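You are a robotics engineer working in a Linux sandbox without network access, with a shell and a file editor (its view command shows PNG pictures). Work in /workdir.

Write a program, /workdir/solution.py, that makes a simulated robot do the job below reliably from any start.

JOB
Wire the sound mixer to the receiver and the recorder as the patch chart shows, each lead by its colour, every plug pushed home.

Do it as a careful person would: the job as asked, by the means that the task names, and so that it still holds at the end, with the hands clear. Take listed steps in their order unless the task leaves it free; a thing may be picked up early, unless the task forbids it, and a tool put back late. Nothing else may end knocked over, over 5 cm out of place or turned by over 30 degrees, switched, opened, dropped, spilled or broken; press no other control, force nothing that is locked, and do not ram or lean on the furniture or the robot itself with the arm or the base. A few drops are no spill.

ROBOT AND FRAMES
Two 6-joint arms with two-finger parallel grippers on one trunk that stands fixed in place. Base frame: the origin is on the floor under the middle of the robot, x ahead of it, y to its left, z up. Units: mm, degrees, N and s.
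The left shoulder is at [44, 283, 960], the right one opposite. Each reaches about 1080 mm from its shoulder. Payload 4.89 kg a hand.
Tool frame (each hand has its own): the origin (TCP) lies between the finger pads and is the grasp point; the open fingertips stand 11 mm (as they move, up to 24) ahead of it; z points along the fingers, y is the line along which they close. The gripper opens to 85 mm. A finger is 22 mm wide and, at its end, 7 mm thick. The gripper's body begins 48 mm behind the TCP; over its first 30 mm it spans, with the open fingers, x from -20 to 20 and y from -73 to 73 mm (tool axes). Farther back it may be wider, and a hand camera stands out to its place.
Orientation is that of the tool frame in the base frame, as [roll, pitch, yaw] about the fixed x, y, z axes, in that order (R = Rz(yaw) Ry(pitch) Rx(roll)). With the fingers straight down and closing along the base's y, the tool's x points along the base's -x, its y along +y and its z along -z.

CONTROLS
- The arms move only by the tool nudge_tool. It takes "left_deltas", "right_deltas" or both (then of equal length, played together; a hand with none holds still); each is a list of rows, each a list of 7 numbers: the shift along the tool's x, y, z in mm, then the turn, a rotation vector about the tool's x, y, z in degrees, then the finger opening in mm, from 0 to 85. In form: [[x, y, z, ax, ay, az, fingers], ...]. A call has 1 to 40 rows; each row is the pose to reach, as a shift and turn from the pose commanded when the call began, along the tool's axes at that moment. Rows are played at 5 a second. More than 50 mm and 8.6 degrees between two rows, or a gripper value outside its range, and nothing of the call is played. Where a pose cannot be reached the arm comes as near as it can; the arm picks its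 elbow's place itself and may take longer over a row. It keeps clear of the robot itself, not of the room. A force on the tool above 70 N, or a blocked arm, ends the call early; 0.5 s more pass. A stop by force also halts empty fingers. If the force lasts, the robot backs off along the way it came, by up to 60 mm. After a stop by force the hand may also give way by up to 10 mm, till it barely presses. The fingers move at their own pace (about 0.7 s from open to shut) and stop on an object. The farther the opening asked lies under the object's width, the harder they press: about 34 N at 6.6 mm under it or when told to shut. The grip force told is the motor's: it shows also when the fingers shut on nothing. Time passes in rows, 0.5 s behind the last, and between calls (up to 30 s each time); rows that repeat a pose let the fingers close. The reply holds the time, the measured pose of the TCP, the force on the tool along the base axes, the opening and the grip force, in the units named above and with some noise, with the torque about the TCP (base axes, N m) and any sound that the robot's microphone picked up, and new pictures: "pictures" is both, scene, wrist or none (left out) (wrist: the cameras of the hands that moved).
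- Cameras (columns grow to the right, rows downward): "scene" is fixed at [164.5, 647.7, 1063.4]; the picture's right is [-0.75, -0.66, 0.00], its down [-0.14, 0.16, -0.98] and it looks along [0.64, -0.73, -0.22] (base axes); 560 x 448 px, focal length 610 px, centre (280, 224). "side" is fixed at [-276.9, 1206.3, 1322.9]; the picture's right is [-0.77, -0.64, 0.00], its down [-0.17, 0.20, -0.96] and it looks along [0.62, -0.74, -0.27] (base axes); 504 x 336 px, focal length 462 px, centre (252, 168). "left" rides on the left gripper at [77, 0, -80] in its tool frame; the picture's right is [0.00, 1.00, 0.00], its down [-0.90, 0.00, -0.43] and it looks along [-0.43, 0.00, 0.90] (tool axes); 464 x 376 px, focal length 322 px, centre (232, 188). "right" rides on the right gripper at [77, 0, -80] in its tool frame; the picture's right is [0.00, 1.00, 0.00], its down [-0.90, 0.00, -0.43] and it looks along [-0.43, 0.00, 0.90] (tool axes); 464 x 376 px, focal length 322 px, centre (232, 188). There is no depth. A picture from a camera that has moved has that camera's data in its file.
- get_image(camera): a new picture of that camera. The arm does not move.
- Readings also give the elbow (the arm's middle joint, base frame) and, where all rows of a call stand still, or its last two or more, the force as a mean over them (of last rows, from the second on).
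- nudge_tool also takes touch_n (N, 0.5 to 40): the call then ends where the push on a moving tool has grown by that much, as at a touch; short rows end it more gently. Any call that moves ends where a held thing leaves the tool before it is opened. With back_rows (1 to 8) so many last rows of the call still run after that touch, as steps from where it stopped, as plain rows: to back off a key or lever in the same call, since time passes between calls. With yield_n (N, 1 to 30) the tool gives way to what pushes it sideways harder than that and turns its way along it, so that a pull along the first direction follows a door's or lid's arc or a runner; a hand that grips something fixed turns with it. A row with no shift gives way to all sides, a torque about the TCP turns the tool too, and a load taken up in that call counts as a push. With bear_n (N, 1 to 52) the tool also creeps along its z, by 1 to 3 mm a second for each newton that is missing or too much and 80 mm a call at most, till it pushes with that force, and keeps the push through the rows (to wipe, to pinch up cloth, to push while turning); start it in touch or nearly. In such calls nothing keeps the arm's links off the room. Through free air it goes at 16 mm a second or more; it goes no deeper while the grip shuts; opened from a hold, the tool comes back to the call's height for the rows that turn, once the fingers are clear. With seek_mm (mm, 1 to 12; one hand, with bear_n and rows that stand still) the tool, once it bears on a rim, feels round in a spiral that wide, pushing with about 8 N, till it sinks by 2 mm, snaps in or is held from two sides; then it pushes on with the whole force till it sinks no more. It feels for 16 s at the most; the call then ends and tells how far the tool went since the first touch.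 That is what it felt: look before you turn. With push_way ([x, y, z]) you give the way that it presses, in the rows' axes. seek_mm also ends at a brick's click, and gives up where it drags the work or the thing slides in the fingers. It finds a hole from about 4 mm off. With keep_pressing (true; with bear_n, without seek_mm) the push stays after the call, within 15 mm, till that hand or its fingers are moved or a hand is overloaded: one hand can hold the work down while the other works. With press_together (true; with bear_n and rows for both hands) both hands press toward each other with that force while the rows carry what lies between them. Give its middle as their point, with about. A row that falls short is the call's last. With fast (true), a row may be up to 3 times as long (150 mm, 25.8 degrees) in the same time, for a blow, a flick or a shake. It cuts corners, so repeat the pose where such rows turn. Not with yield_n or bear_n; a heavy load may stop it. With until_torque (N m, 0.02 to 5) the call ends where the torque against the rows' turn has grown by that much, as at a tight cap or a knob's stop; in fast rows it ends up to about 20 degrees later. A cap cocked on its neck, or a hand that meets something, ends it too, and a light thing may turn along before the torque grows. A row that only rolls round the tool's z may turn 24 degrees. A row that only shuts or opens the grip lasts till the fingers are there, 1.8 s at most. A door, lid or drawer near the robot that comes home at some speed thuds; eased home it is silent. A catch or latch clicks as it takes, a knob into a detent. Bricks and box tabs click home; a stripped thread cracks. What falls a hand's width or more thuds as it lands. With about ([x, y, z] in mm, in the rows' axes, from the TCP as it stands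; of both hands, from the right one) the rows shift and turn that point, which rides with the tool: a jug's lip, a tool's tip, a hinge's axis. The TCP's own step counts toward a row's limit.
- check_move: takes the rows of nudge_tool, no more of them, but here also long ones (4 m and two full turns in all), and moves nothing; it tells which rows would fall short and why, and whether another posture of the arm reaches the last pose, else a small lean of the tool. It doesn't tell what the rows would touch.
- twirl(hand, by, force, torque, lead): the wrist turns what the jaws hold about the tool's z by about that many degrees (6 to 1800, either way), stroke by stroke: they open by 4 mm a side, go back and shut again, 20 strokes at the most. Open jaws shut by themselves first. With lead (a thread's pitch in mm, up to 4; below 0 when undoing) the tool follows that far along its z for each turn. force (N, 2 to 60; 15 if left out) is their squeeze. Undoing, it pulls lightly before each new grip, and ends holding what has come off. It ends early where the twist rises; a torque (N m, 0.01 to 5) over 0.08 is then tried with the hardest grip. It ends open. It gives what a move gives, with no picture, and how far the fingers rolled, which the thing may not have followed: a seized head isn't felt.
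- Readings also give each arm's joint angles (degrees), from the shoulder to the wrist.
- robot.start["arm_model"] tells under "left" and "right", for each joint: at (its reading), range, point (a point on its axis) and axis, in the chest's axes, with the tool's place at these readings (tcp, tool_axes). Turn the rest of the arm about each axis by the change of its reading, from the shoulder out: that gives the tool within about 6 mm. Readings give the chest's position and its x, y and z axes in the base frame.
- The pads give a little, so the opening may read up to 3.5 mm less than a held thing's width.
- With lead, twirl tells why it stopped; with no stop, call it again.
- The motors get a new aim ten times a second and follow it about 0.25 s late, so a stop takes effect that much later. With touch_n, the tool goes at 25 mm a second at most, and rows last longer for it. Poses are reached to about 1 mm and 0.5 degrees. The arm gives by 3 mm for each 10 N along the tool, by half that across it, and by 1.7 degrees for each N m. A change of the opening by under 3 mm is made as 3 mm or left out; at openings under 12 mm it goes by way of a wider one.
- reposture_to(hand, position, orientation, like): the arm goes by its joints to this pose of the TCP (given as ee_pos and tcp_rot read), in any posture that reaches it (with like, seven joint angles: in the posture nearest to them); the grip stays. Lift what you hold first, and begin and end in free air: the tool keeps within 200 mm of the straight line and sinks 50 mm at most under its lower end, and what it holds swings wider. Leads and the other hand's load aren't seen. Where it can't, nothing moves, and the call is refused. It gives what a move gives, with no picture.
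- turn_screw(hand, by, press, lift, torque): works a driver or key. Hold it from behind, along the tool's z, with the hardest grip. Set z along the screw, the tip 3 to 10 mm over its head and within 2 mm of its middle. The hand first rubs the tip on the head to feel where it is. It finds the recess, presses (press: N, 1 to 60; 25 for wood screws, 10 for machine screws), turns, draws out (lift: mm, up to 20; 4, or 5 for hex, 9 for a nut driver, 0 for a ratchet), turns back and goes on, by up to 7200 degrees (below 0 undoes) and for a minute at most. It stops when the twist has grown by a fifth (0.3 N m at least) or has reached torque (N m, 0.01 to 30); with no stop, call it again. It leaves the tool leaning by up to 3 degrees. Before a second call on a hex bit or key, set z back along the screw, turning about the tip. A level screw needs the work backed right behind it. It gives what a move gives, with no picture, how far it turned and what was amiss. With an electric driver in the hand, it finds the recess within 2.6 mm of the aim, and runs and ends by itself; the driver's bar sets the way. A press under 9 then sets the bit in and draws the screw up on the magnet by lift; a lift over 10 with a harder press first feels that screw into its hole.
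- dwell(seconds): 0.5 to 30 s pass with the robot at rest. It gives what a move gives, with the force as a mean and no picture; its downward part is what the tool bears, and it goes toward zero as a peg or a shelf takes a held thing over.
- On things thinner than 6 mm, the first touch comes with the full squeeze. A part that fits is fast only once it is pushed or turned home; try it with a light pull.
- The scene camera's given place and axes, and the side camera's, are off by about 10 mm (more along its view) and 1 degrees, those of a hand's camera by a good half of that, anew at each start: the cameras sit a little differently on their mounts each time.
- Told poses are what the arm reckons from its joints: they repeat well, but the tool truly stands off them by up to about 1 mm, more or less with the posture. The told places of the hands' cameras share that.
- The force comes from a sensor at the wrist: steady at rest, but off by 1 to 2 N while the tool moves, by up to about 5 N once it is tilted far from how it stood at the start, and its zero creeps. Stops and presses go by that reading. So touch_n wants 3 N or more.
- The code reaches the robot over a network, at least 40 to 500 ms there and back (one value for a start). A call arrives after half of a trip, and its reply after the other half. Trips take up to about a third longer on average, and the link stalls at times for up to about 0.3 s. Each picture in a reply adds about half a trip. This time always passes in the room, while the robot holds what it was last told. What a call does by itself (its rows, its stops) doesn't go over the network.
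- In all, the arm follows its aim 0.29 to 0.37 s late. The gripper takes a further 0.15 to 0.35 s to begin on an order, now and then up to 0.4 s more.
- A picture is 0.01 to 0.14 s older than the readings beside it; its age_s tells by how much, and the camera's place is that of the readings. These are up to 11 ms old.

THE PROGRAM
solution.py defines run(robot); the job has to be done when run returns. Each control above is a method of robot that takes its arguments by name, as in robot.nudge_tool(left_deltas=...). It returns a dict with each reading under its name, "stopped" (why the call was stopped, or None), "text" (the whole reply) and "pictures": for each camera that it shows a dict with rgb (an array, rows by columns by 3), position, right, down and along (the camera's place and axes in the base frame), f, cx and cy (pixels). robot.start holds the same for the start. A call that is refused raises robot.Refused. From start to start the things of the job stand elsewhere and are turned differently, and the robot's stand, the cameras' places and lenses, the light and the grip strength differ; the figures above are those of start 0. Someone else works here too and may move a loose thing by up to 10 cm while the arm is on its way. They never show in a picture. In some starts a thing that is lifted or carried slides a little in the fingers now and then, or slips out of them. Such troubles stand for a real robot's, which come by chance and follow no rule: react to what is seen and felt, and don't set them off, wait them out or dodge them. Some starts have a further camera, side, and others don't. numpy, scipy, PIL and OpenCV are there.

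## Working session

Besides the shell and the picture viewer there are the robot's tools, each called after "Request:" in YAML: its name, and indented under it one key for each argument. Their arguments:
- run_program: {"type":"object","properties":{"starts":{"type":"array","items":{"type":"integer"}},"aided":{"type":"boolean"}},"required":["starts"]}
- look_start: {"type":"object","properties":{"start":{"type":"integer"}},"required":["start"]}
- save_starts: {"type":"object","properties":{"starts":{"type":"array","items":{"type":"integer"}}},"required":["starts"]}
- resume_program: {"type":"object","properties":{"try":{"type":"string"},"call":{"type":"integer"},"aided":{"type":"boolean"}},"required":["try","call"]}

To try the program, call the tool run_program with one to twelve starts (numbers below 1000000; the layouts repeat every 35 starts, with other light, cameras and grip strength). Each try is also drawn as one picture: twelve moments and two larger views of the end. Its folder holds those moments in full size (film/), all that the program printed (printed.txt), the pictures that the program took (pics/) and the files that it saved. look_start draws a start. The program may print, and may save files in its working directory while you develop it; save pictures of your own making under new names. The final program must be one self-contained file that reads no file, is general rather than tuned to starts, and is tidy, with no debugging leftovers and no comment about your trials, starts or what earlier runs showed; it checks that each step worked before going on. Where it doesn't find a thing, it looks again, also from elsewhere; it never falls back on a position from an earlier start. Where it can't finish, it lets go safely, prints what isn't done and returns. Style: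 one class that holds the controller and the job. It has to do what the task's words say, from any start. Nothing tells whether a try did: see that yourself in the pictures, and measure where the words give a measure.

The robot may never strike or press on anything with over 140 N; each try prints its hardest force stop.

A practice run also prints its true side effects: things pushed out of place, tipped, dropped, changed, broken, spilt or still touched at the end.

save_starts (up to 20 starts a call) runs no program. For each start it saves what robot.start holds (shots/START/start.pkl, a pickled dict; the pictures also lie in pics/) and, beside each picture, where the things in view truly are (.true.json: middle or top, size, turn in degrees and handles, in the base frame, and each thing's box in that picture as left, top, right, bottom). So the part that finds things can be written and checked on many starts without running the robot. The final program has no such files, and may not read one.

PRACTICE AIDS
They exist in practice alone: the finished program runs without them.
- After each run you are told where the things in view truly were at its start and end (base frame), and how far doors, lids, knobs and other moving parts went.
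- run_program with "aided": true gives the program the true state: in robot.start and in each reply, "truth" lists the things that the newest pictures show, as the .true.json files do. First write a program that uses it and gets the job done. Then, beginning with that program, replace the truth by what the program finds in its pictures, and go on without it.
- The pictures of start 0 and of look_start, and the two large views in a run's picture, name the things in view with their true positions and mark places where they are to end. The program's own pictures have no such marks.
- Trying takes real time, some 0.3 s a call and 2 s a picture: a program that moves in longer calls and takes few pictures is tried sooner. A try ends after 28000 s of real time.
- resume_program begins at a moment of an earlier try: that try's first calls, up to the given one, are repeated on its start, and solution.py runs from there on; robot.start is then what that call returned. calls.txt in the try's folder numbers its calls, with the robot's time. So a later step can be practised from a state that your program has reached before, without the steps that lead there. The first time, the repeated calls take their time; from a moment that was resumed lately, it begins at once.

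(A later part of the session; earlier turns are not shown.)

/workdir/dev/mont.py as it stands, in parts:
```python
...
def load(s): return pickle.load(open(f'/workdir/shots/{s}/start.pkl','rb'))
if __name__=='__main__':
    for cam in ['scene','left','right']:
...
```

View /workdir/dev/m_left_0.png

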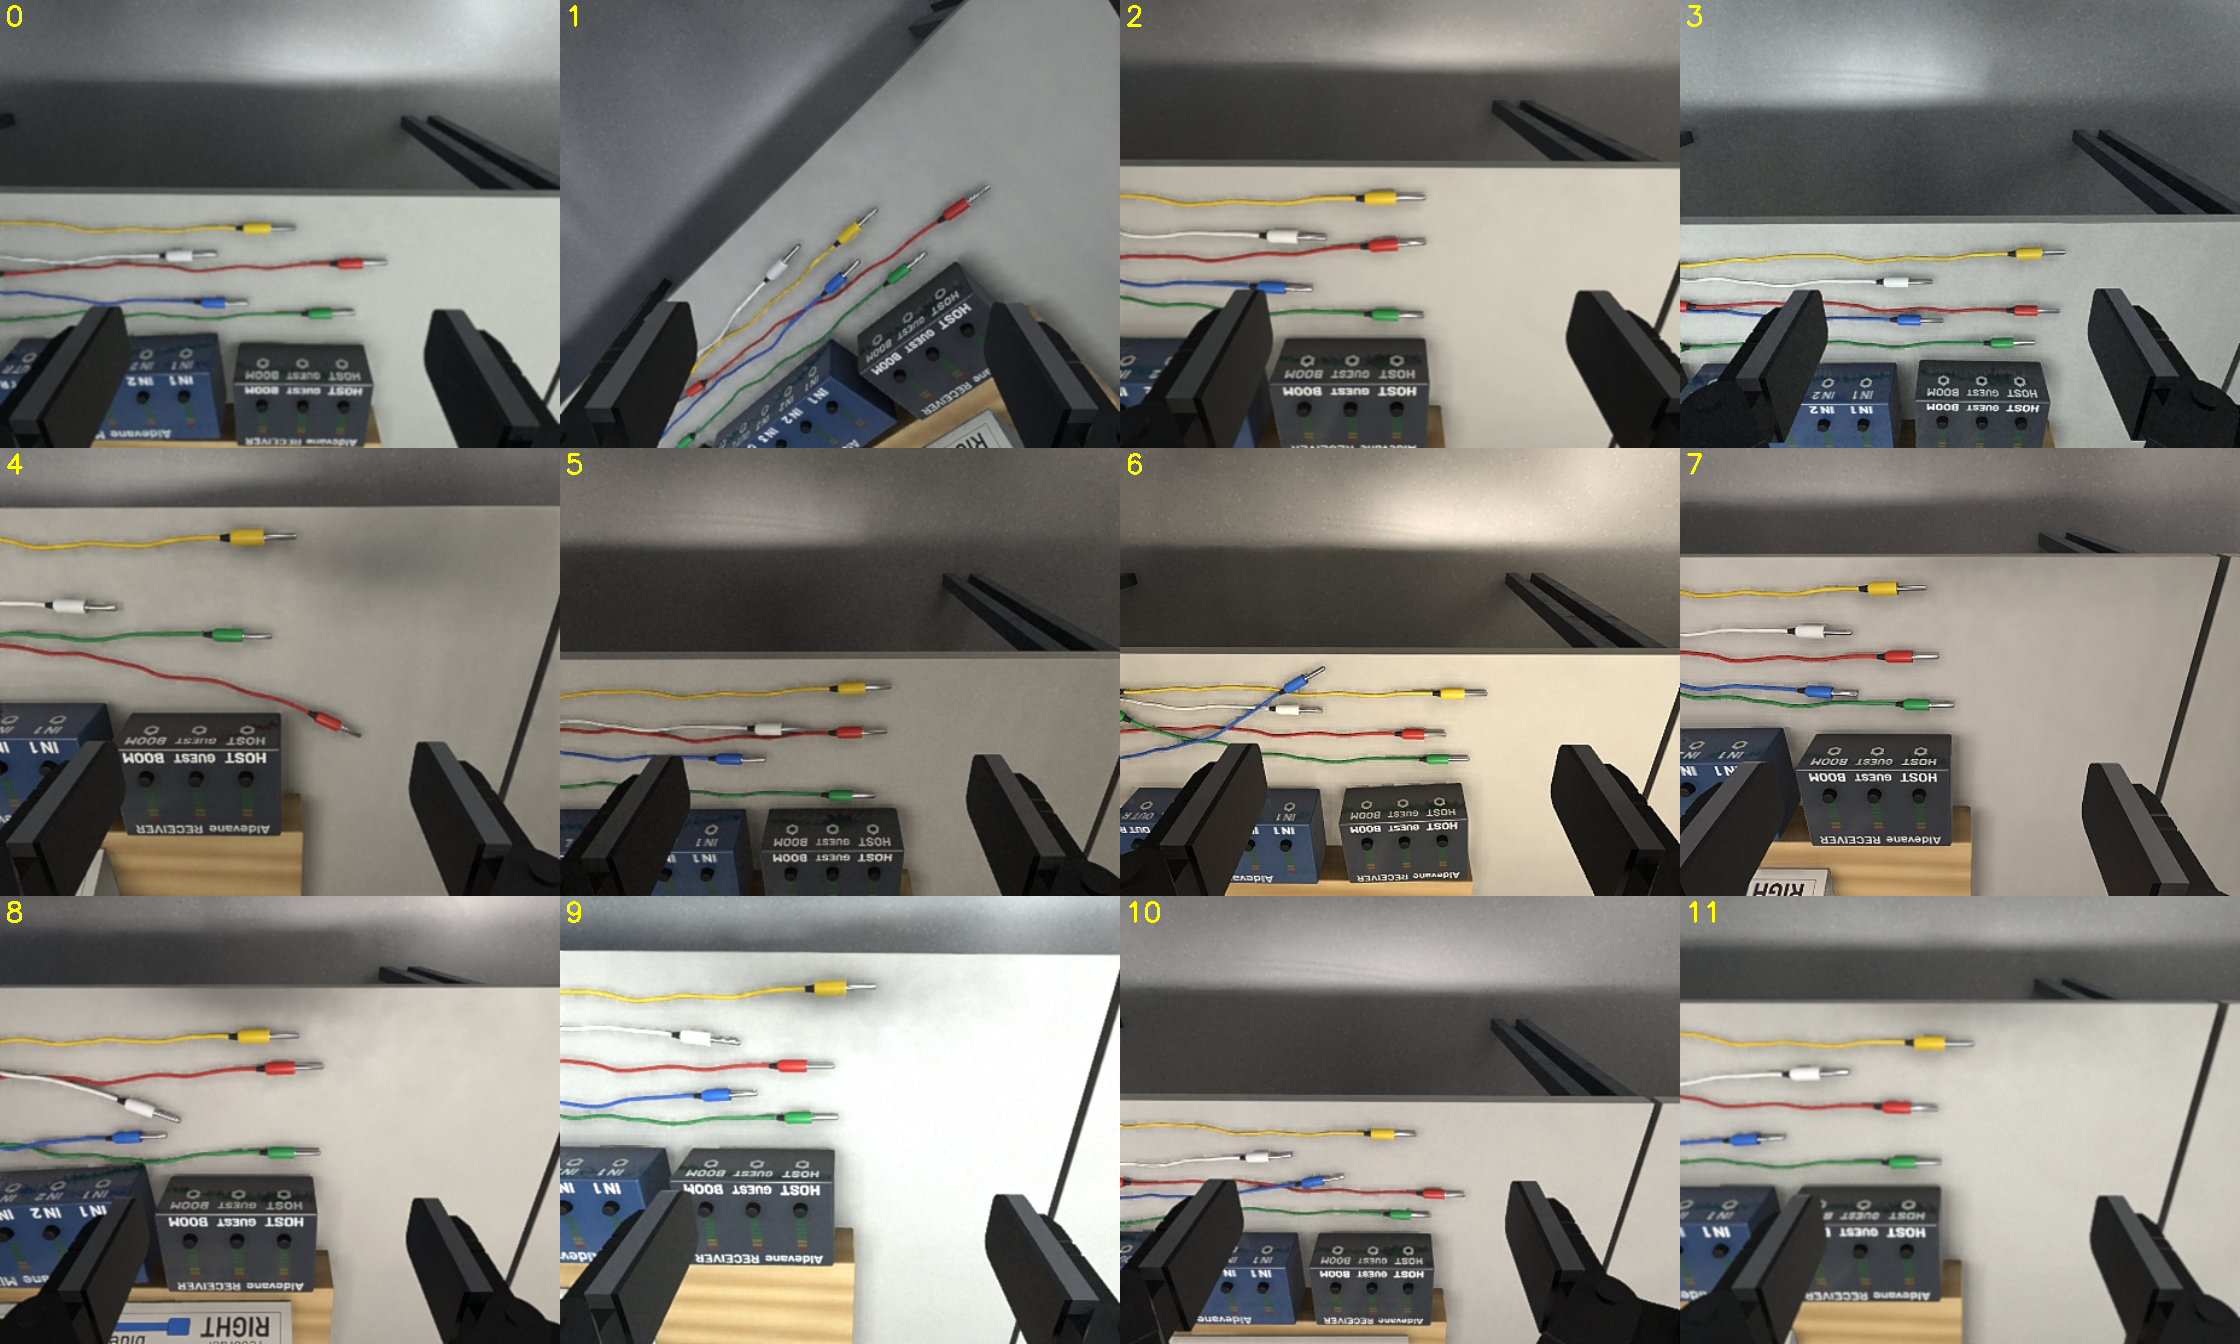

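```bash
cd /workdir; cat > dev/base.py <<'E'
import os, pickle, time
import numpy as np
from scipy.spatial.transform import Rotation as Rot
np.set_printoptions(precision=1, suppress=True, linewidth=200)
Z = np.array([0., 0., 1.])
def tool_rot(yaw, tilt=0., roll=0.):
    return (Rot.from_euler('z', yaw, degrees=True) * Rot.from_euler('x', roll, degrees=True) * Rot.from_euler('y', 180 - tilt, degrees=True)).as_matrix()
class B:
    def __init__(s, robot):
        s.r = robot; s.last = robot.start; s.log = []
        s.open = {h: min(85., robot.start[h + '_grip_width']) for h in ('left', 'right')}
    def pose(s, h):
        return np.array(s.last[h + '_ee_pos'], float), Rot.from_euler('xyz', s.last[h + '_tcp_rot'], degrees=True).as_matrix()
    def rec(s, h, r, tag=''):
        s.last = dict(s.last); s.last.update(r)
        s.log.append((tag, {k: v for k, v in r.items()}))
        print(len(s.log), tag, 't', r.get('time'), h, r.get(h + '_ee_pos'), r.get(h + '_tcp_rot'), 'F', r.get(h + '_wrist_force'), 'M', r.get(h + '_moment'), 'w', r.get(h + '_grip_width'), r.get(h + '_grasp_force'), 'stop', r.get('stopped'))
        for l in r['text'].split('\n'):
            if not l.startswith(('left_', 'right_', 'time', 'chest')): print('     |', l[:300])
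        return r
    def go(s, h, p=None, R=None, w=None, step=40., rstep=8., hold=0, tag='', **kw):
        p0, R0 = s.pose(h)
        p = p0 if p is None else np.array(p, float); R = R0 if R is None else R
        if w is not None: s.open[h] = w
        d = R0.T @ (p - p0); a = Rot.from_matrix(R0.T @ R).as_rotvec(degrees=True)
        n = int(max(1, np.ceil(np.linalg.norm(d) / step), np.ceil(np.linalg.norm(a) / rstep)))
        n = min(n, 40 - hold)
        rows = [[*(d * k / n), *(a * k / n), s.open[h]] for k in range(1, n + 1)]
        rows += [rows[-1]] * hold
        rows = [[float(v) for v in r] for r in rows]
        return s.rec(h, s.r.nudge_tool(**{h + '_deltas': rows}, **kw), tag)
    def still(s, h, n=2, w=None, tag='', **kw):
        if w is not None: s.open[h] = w
        return s.rec(h, s.r.nudge_tool(**{h + '_deltas': [[0, 0, 0, 0, 0, 0, s.open[h]]] * n}, **kw), tag)
    def save(s):
        pickle.dump(s.log, open('log.pkl', 'wb'))
E
cat > dev/e1.py <<'E'
def run(robot):
    print(os.getcwd(), os.listdir('.'), os.path.exists('/workdir/dev'))
    b = B(robot); h = 'left'; t0 = time.time()
    P = dict(pictures='wrist')
    b.go(h, [680, 260, 860], tool_rot(0, 30), tag='recv', **P)
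    b.go(h, [750, 260, 800], tool_rot(0, 25), tag='recv close', **P)
    b.go(h, [700, 40, 840], tool_rot(0, 30), tag='mixer', **P)
    b.go(h, [750, 0, 800], tool_rot(0, 25), tag='mixer close', **P)
    b.go(h, [700, 320, 850], tool_rot(90, 0), tag='above', **P)
    b.go(h, [680, 318, 800], tool_rot(93, 0), w=30, hold=3, tag='above2', pictures='both')
    b.go(h, [680, 318, 750], tool_rot(93, 0), touch_n=4, tag='touch', **P)
    p, R = b.pose(h)
    b.go(h, p + 2 * Z, tag='up')
    b.still(h, 4, w=0, tag='close', pictures='both')
    b.go(h, p + 30 * Z, tag='lift', pictures='both')
    b.go(h, [720, 290, 800], tool_rot(0, 0), tag='turn', pictures='both')
    b.go(h, [745, 305, 800], tool_rot(0, 0), tag='near', pictures='both')
    print(b.last['truth'] if 'truth' in b.last else None)
    print(b.last['text'])
    print(time.time() - t0)
    b.save()
E
cat dev/base.py dev/e1.py > solution.py
```

```text
(no output)
```

Request:
run_program:
  starts: [0]
  aided: true

```text
start 0: the program ran to its end; ended at 23 s after 12 calls; force stops 0; side effects: patch red lead a is still touched; picture: runs/003_start0/film.png
truly, at the start (base frame, mm): red jack lead middle [691.0, 92.0, 743.0]; red jack plug middle [680.0, 324.0, 747.0], turned 3.0 degrees; red jack plug middle [701.0, -141.0, 747.0], turned 3.0 degrees; yellow jack lead middle [635.0, -19.0, 743.0]; yellow jack plug middle [633.0, 214.0, 747.0], turned 1.0 degrees; yellow jack plug middle [637.0, -252.0, 747.0], turned 1.0 degrees; green jack lead middle [766.0, 60.0, 743.0]; green jack plug middle [756.0, 293.0, 747.0], turned 3.0 degrees; green jack plug middle [775.0, -173.0, 747.0], turned 3.0 degrees; white jack lead middle [679.0, -111.0, 743.0]; white jack plug middle [670.0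, 122.0, 747.0], turned 3.0 degrees; white jack plug middle [688.0, -344.0, 747.0], turned 3.0 degrees; blue jack lead middle [736.0, -76.0, 743.0]; blue jack plug middle [741.0, 157.0, 747.0], turned -1.0 degrees; blue jack plug middle [732.0, -309.0, 747.0], turned -1.0 degrees
truly, at the end (base frame, mm): red jack lead middle [684.0, 135.0, 753.0]; red jack plug middle [752.0, 305.0, 782.0], turned 106.0 degrees; red jack plug middle [700.0, -95.0, 747.0], turned 172.0 degrees; yellow jack lead middle [635.0, -19.0, 743.0]; yellow jack plug middle [633.0, 214.0, 747.0], turned 1.0 degrees; yellow jack plug middle [637.0, -252.0, 747.0], turned 1.0 degrees; green jack lead middle [766.0, 60.0, 743.0]; green jack plug middle [756.0, 293.0, 747.0], turned 3.0 degrees; green jack plug middle [775.0, -173.0, 747.0], turned 3.0 degrees; white jack lead middle [679.0, -111.0, 743.0]; white jack plug middle [670.0, 122.0, 747.0], turned 3.0 degrees; white jack plug middle [688.0, -344.0, 747.0], turned 3.0 degrees; blue jack lead middle [736.0, -76.0, 743.0]; blue jack plug middle [741.0, 157.0, 747.0], turned -1.0 degrees; blue jack plug middle [732.0, -309.0, 747.0], turned -1.0 degrees; microphone receiver middle [870.0, 260.0, 780.0], turned -90.0 degrees
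p_z': [740.0, 753.0]}, {'name': 'yellow jack plug', 'centre': [637.0, -252.0, 747.0], 'size': [13.0, 14.0, 70.0], 'yaw': 1.0, 'tilt': 90, 'foot_top_z': [740.0, 753.0]}, {'name': 'green jack lead', 'centre': [766.0, 60.0, 743.0], 'corners': [[774.0, -140.0, 747.0], [774.0, -140.0, 747.0], [757.0, 260.0, 747.0], [757.0, 260.0, 747.0]], 'top_z': 747.0}, {'name': 'green jack plug', 'centre': [756.0, 293.0, 747.0], 'size': [13.0, 14.0, 70.0], 'yaw': 3.0, 'tilt': 90, 'foot_top_z': [740.0, 753.0]}, {'name': 'green jack plug', 'centre': [775.0, -173.0, 747.0], 'size': [13.0, 14.0, 70.0], 'yaw': 3.0, 'tilt': 90, 'foot_top_z': [740.0, 753.0]}, {'name': 'white jack lead', 'centre': [679.0, -111.0, 743.0], 'corners': [[687.0, -311.0, 747.0], [687.0, -311.0, 747.0], [671.0, 89.0, 747.0], [671.0, 89.0, 747.0]], 'top_z': 747.0}, {'name': 'white jack plug', 'centre': [670.0, 122.0, 747.0], 'size': [13.0, 14.0, 70.0], 'yaw': 4.0, 'tilt': 90, 'foot_top_z': [740.0, 753.0]}, {'name': 'white jack plug', 'centre': [688.0, -344.0, 747.0], 'size': [13.0, 14.0, 70.0], 'yaw': 3.0, 'tilt': 90, 'foot_top_z': [740.0, 753.0]}, {'name': 'blue jack lead', 'centre': [736.0, -76.0, 743.0], 'corners': [[732.0, -276.0, 747.0], [740.0, 124.0, 747.0], [740.0, 124.0, 747.0], [732.0, -276.0, 747.0]], 'top_z': 747.0}, {'name': 'blue jack plug', 'centre': [741.0, 157.0, 747.0], 'size': [13.0, 14.0, 70.0], 'yaw': -1.0, 'tilt': 90, 'foot_top_z': [740.0, 753.0]}, {'name': 'blue jack plug', 'centre': [732.0, -309.0, 747.0], 'size': [13.0, 14.0, 70.0], 'yaw': -1.0, 'tilt': 90, 'foot_top_z': [740.0, 753.0]}, {'name': 'microphone receiver', 'centre': [870.0, 260.0, 780.0], 'size': [170.0, 120.0, 81.0], 'yaw': -90.0, 'tilt': 0, 'foot_top_z': [740.0, 821.0]}]
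time: 23.1
left_ee_pos: [745.0, 305.4, 800.0]
left_tcp_rot: [180.0, -0.1, 179.8]
left_wrist_force: [-0.5, -0.1, -0.2]
left_moment: [0.01, -0.08, 0.01]
left_grip_width: 14.0
left_grasp_force: 33.5
left_joint angles: [-1.6, 40.2, 0.0, 88.1, 128.1, 90.0, -1.8]
left_elbow: [334.0, 420.9, 1285.2]
right_ee_pos: [522.7, -202.3, 1106.6]
right_tcp_rot: [179.9, 0.1, 180.0]
right_wrist_force: [-0.2, -0.4, 0.0]
right_moment: [0.06, -0.03, 0.02]
right_grip_width: 85.3
right_grasp_force: 0.1
right_joint angles: [10.0, 0.4, 0.0, 95.0, 95.4, 90.0, 10.0]
right_elbow: [62.1, -413.0, 1385.1]
left joints allow a turn about the tool's z of: [170.0, -170.0]
chest position: [0.0, 0.1, 960.0]
chest axes: [[1.0, 0.0, 0.0], [0.0, 1.0, 0.0], [0.0, 0.0, 1.0]]
17.089044332504272
```

```bash
cd /workdir; ls -R runs | head -80; cut -c1-330 runs/003_start0/printed.txt | head -60; cat runs/003_start0/calls.txt | cut -c1-200
```

```text
runs:
003_start0

runs/003_start0:
calls.txt
film
film.png
log.pkl
pics
printed.txt
solution.py

runs/003_start0/film:
00_0s.png
01_6s.png
02_6s.png
03_12s.png
04_18s.png
05_18s.png
06_19s.png
07_19s.png
08_22s.png
09_23s.png
10_23s.png
11_23s.png

runs/003_start0/pics:
000_left.json
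000_left.png
000_right.json
000_right.png
000_scene.json
000_scene.png
000_side.json
000_side.png
001_left.json
001_left.png
002_left.json
002_left.png
003_left.json
003_left.png
005_left.json
005_left.png
006_left.json
006_left.png
007_left.json
007_left.png
007_scene.json
007_scene.png
008_left.json
008_left.png
010_left.json
010_left.png
010_scene.json
010_scene.png
011_left.json
011_left.png
011_scene.json
011_scene.png
012_left.json
012_left.png
012_scene.json
012_scene.png
013_left.json
013_left.png
013_scene.json
013_scene.png
/workdir/runs/003_start0 ['.link', 'solution.py', 'printed.txt', 'pics'] True
1 recv t 2.1 left [679.3, 260.1, 859.8] [-180.0, 29.8, 180.0] F [-1.2, -0.7, -0.4] M [0.07, -0.23, 0.03] w 85.3 0.0 stop None
     | left joints allow a turn about the tool's z of: [170.0, -170.0]
2 recv close t 3.6 left [750.8, 260.2, 800.3] [-179.8, 25.1, -179.9] F [-1.1, -0.2, -0.9] M [0.02, -0.22, 0.0] w 85.3 0.0 stop None
     | left joints allow a turn about the tool's z of: [170.0, -170.0]
3 mixer t 5.6 left [699.8, 39.8, 839.0] [179.5, 29.9, -179.9] F [-0.8, -0.1, -0.8] M [0.01, -0.18, -0.03] w 85.3 0.0 stop None
     | left joints allow a turn about the tool's z of: [190.0, -150.0]
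4 mixer close t 6.8 left [749.3, -0.8, 800.9] [-179.9, 24.9, 179.9] F [-0.9, 0.0, -0.2] M [0.0, -0.15, -0.01] w 85.3 0.1 stop None
     | left joints allow a turn about the tool's z of: [190.0, -150.0]
5 above t 10.0 left [701.5, 320.6, 848.7] [-179.7, -0.5, -90.2] F [0.2, -0.6, -0.5] M [0.1, 0.03, 0.0] w 85.3 0.0 stop None
     | left joints allow a turn about the tool's z of: [260.0, -80.0]
6 above2 t 11.8 left [679.3, 318.3, 799.7] [179.8, 0.1, -87.1] F [0.2, 0.0, 0.4] M [0.02, 0.04, 0.0] w 29.9 0.0 stop None
     | left joints allow a turn about the tool's z of: [260.0, -80.0]
7 touch t 14.5 left [680.9, 318.1, 762.9] [179.8, 0.1, -87.1] F [0.4, 0.2, 0.9] M [-0.05, 0.0, 0.01] w 29.9 0.3 stop stopped in row 2 (left hand): the force on the tool changed by as much as was asked; the commanded pose now lies on the row's line, as far along as the tool got
     | left joints allow a turn about the tool's z of: [260.0, -80.0]
     | stopped in row 2 (left hand): the force on the tool changed by as much as was asked; the commanded pose now lies on the row's line, as far along as the tool got
8 up t 15.5 left [681.0, 318.0, 765.0] [179.8, 0.1, -87.1] F [0.3, 0.2, -0.5] M [-0.03, 0.06, -0.01] w 29.9 0.1 stop None
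     | left joints allow a turn about the tool's z of: [260.0, -80.0]
9 close t 17.7 left [680.9, 318.0, 765.0] [-179.8, 0.5, -87.1] F [0.6, 0.2, -0.4] M [-0.02, 0.1, -0.01] w 14.0 33.1 stop None
     | left joints allow a turn about the tool's z of: [260.0, -80.0]
10 lift t 18.8 left [680.7, 318.2, 793.0] [-179.8, 0.4, -87.2] F [0.6, -0.3, -0.8] M [0.03, 0.1, -0.01] w 14.0 33.5 stop None
     | left joints allow a turn about the tool's z of: [260.0, -80.0]
11 turn t 22.1 left [719.8, 289.8, 799.7] [180.0, -0.1, -179.7] F [0.1, 0.2, -0.2] M [-0.05, 0.01, 0.0] w 14.0 33.6 stop None
     | left joints allow a turn about the tool's z of: [170.0, -170.0]
12 near t 23.1 left [745.0, 305.4, 800.0] [180.0, -0.1, 179.8] F [-0.5, -0.1, -0.2] M [0.01, -0.08, 0.01] w 14.0 33.5 stop None
     | left joints allow a turn about the tool's z of: [170.0, -170.0]
[{'name': 'red jack lead', 'centre': [684.0, 135.0, 753.0], 'corners': [[699.0, -63.0, 747.0], [719.0, 305.0, 782.0], [690.0, 297.0, 778.0], [699.0, -63.0, 747.0]], 'top_z': 782.0}, {'name': 'red jack plug', 'centre': [752.0, 305.0, 782.0], 'size': [13.0, 14.0, 70.0], 'yaw': 107.0, 'tilt': 90, 'foot_top_z': [775.0, 789.0]}, {'na
time: 23.1
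left_ee_pos: [745.0, 305.4, 800.0]
left_tcp_rot: [180.0, -0.1, 179.8]
left_wrist_force: [-0.5, -0.1, -0.2]
left_moment: [0.01, -0.08, 0.01]
left_grip_width: 14.0
left_grasp_force: 33.5
left_joint angles: [-1.6, 40.2, 0.0, 88.1, 128.1, 90.0, -1.8]
left_elbow: [334.0, 420.9, 1285.2]
right_ee_pos: [522.7, -202.3, 1106.6]
right_tcp_rot: [179.9, 0.1, 180.0]
right_wrist_force: [-0.2, -0.4, 0.0]
right_moment: [0.06, -0.03, 0.02]
right_grip_width: 85.3
right_grasp_force: 0.1
right_joint angles: [10.0, 0.4, 0.0, 95.0, 95.4, 90.0, 10.0]
right_elbow: [62.1, -413.0, 1385.1]
left joints allow a turn about the tool's z of: [170.0, -170.0]
chest position: [0.0, 0.1, 960.0]
chest axes: [[1.0, 0.0, 0.0], [0.0, 1.0, 0.0], [0.0, 0.0, 1.0]]
17.089044332504272
1 2.1 s nudge_tool
2 3.6 s nudge_tool
3 5.6 s nudge_tool
4 6.8 s nudge_tool
5 10.0 s nudge_tool
6 11.8 s nudge_tool
7 14.5 s nudge_tool
8 15.5 s nudge_tool
9 17.7 s nudge_tool
10 18.8 s nudge_tool
11 22.1 s nudge_tool
12 23.1 s nudge_tool
```

View /workdir/runs/003_start0/film.png

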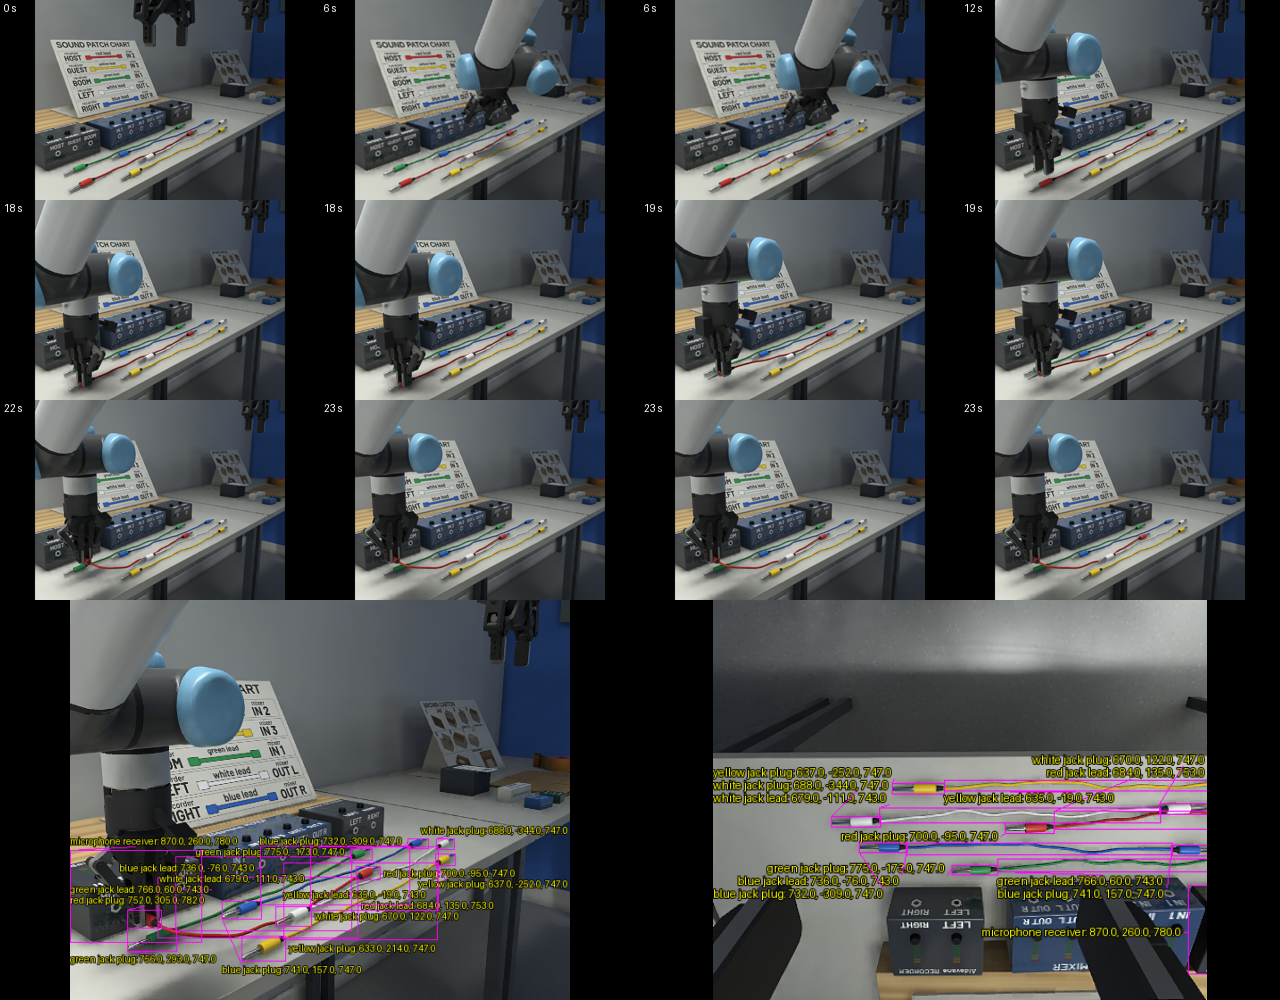

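```bash
cd /workdir; cat > dev/sheet.py <<'E'
import sys, cv2, numpy as np
def sheet(paths, out, cols=3, scale=1.0, labels=None):
    ims=[]
    for i,p in enumerate(paths):
        im=cv2.imread(p) if isinstance(p,str) else p.copy()
        im=cv2.resize(im,None,fx=scale,fy=scale,interpolation=cv2.INTER_CUBIC if scale>1 else cv2.INTER_AREA)
        lab=labels[i] if labels else (p.split('/')[-1] if isinstance(p,str) else str(i))
        cv2.putText(im,lab,(4,14),0,0.45,(0,255,255),1)
        ims.append(im)
    H=max(i.shape[0] for i in ims); W=max(i.shape[1] for i in ims)
    ims=[cv2.copyMakeBorder(i,0,H-i.shape[0],0,W-i.shape[1],0) for i in ims]
    while len(ims)%cols: ims.append(np.zeros_like(ims[0]))
    cv2.imwrite(out,np.vstack([np.hstack(ims[i:i+cols]) for i in range(0,len(ims),cols)]))
if __name__=='__main__':
    sheet(sys.argv[4:],sys.argv[1],int(sys.argv[2]),float(sys.argv[3]))
E
cd runs/003_start0/pics; python3 ../../../dev/sheet.py /workdir/dev/o.png 3 1.4 001_left.png 002_left.png 003_left.png 005_left.png 006_left.png 007_left.png 010_left.png 012_left.png 013_left.png
```

```text
(no output)
```

View /workdir/dev/o.png

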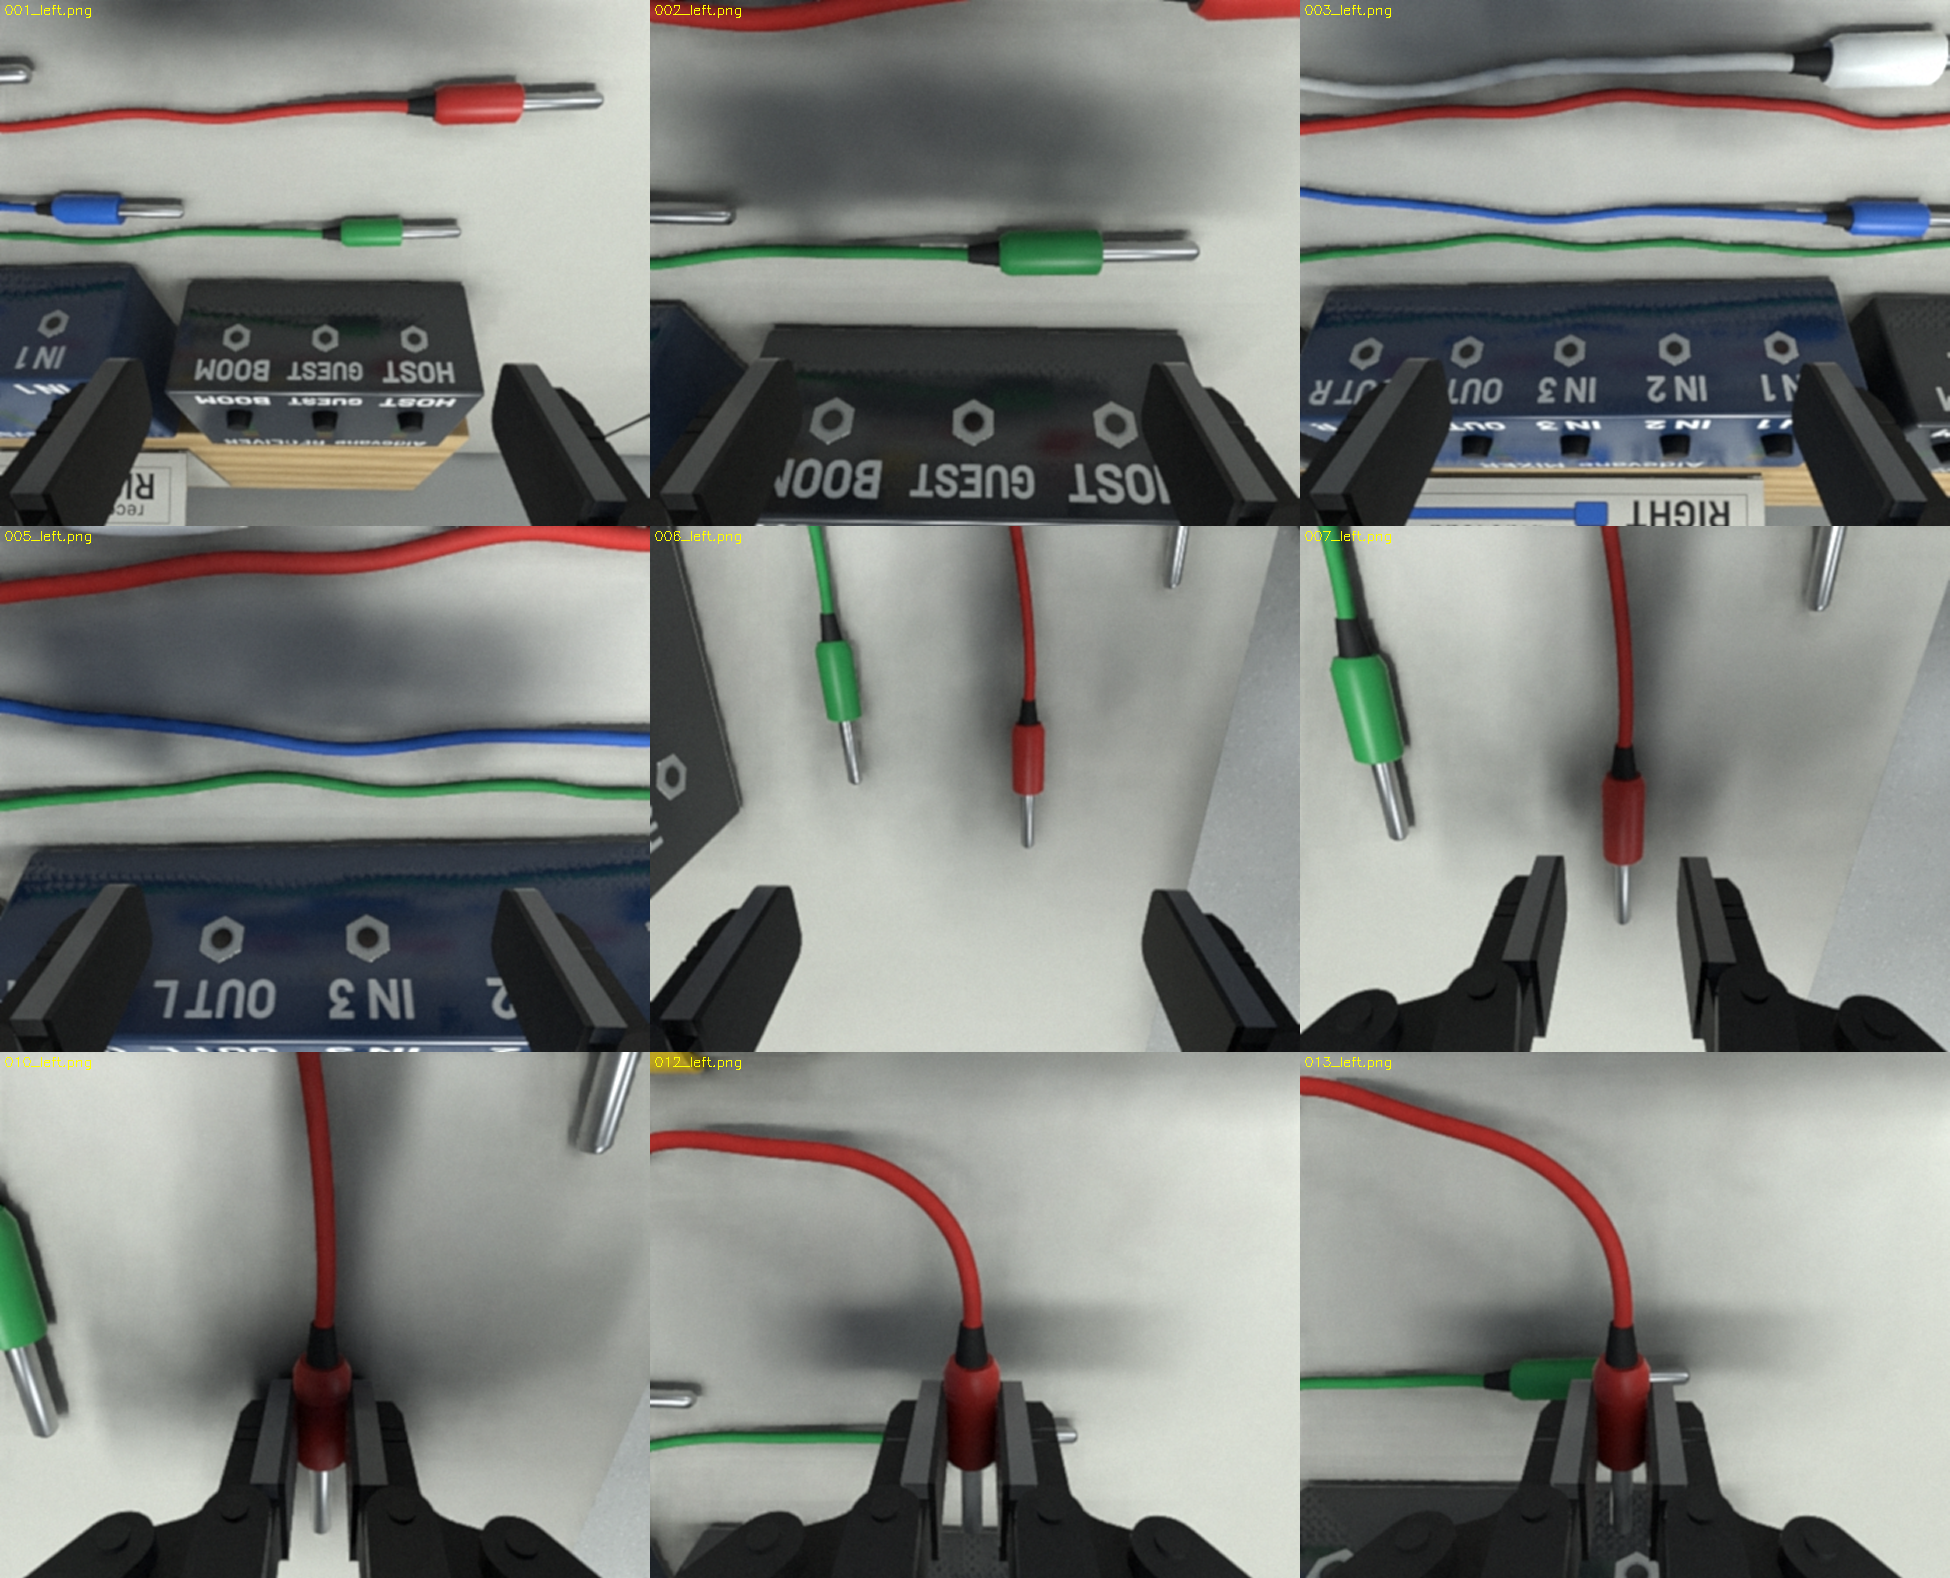

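```bash
cd /workdir; cat > dev/e2.py <<'E'
def run(robot):
    b = B(robot); P = dict(pictures='wrist')
    g = [t for t in robot.start['truth']['things'] if t['name'] == 'green jack lead'][0] if isinstance(robot.start['truth'], dict) else [t for t in robot.start['truth'] if t['name'] == 'green jack lead'][0]
    fx = 810 if g['centre'][0] < 795 else 860
    def view(h, target, yaw, tilt, roll, dist, w=None):
        R = tool_rot(yaw, tilt, roll)
        along = R @ np.array([-0.43, 0, 0.9]); cam = np.array(target) - dist * along
        p = cam - R @ np.array([77, 0, -80.])
        b.go(h, p, R, w=w, hold=2, tag='view', **P)
    for h, ys in (('left', (260, 20)), ('right', (-230, -20))):
        for y in ys:
            t = [fx, y, 778]
            view(h, t, 0, 25, 0, 340, w=0)
            view(h, t, 30, 25, 0, 240)
            view(h, t, -30, 25, 0, 240)
            view(h, t, 0, 5, 0, 240)
            view(h, t, 0, 25, 20, 220)
            view(h, t, 0, 25, -20, 220)
            view(h, t, 0, 40, 0, 260, w=40)
        b.go(h, [520, 350 if h == 'left' else -350, 1000], tool_rot(0, 0), w=85, **P)
    b.save()
E
cat dev/base.py dev/e2.py > solution.py
```

```text
(no output)
```

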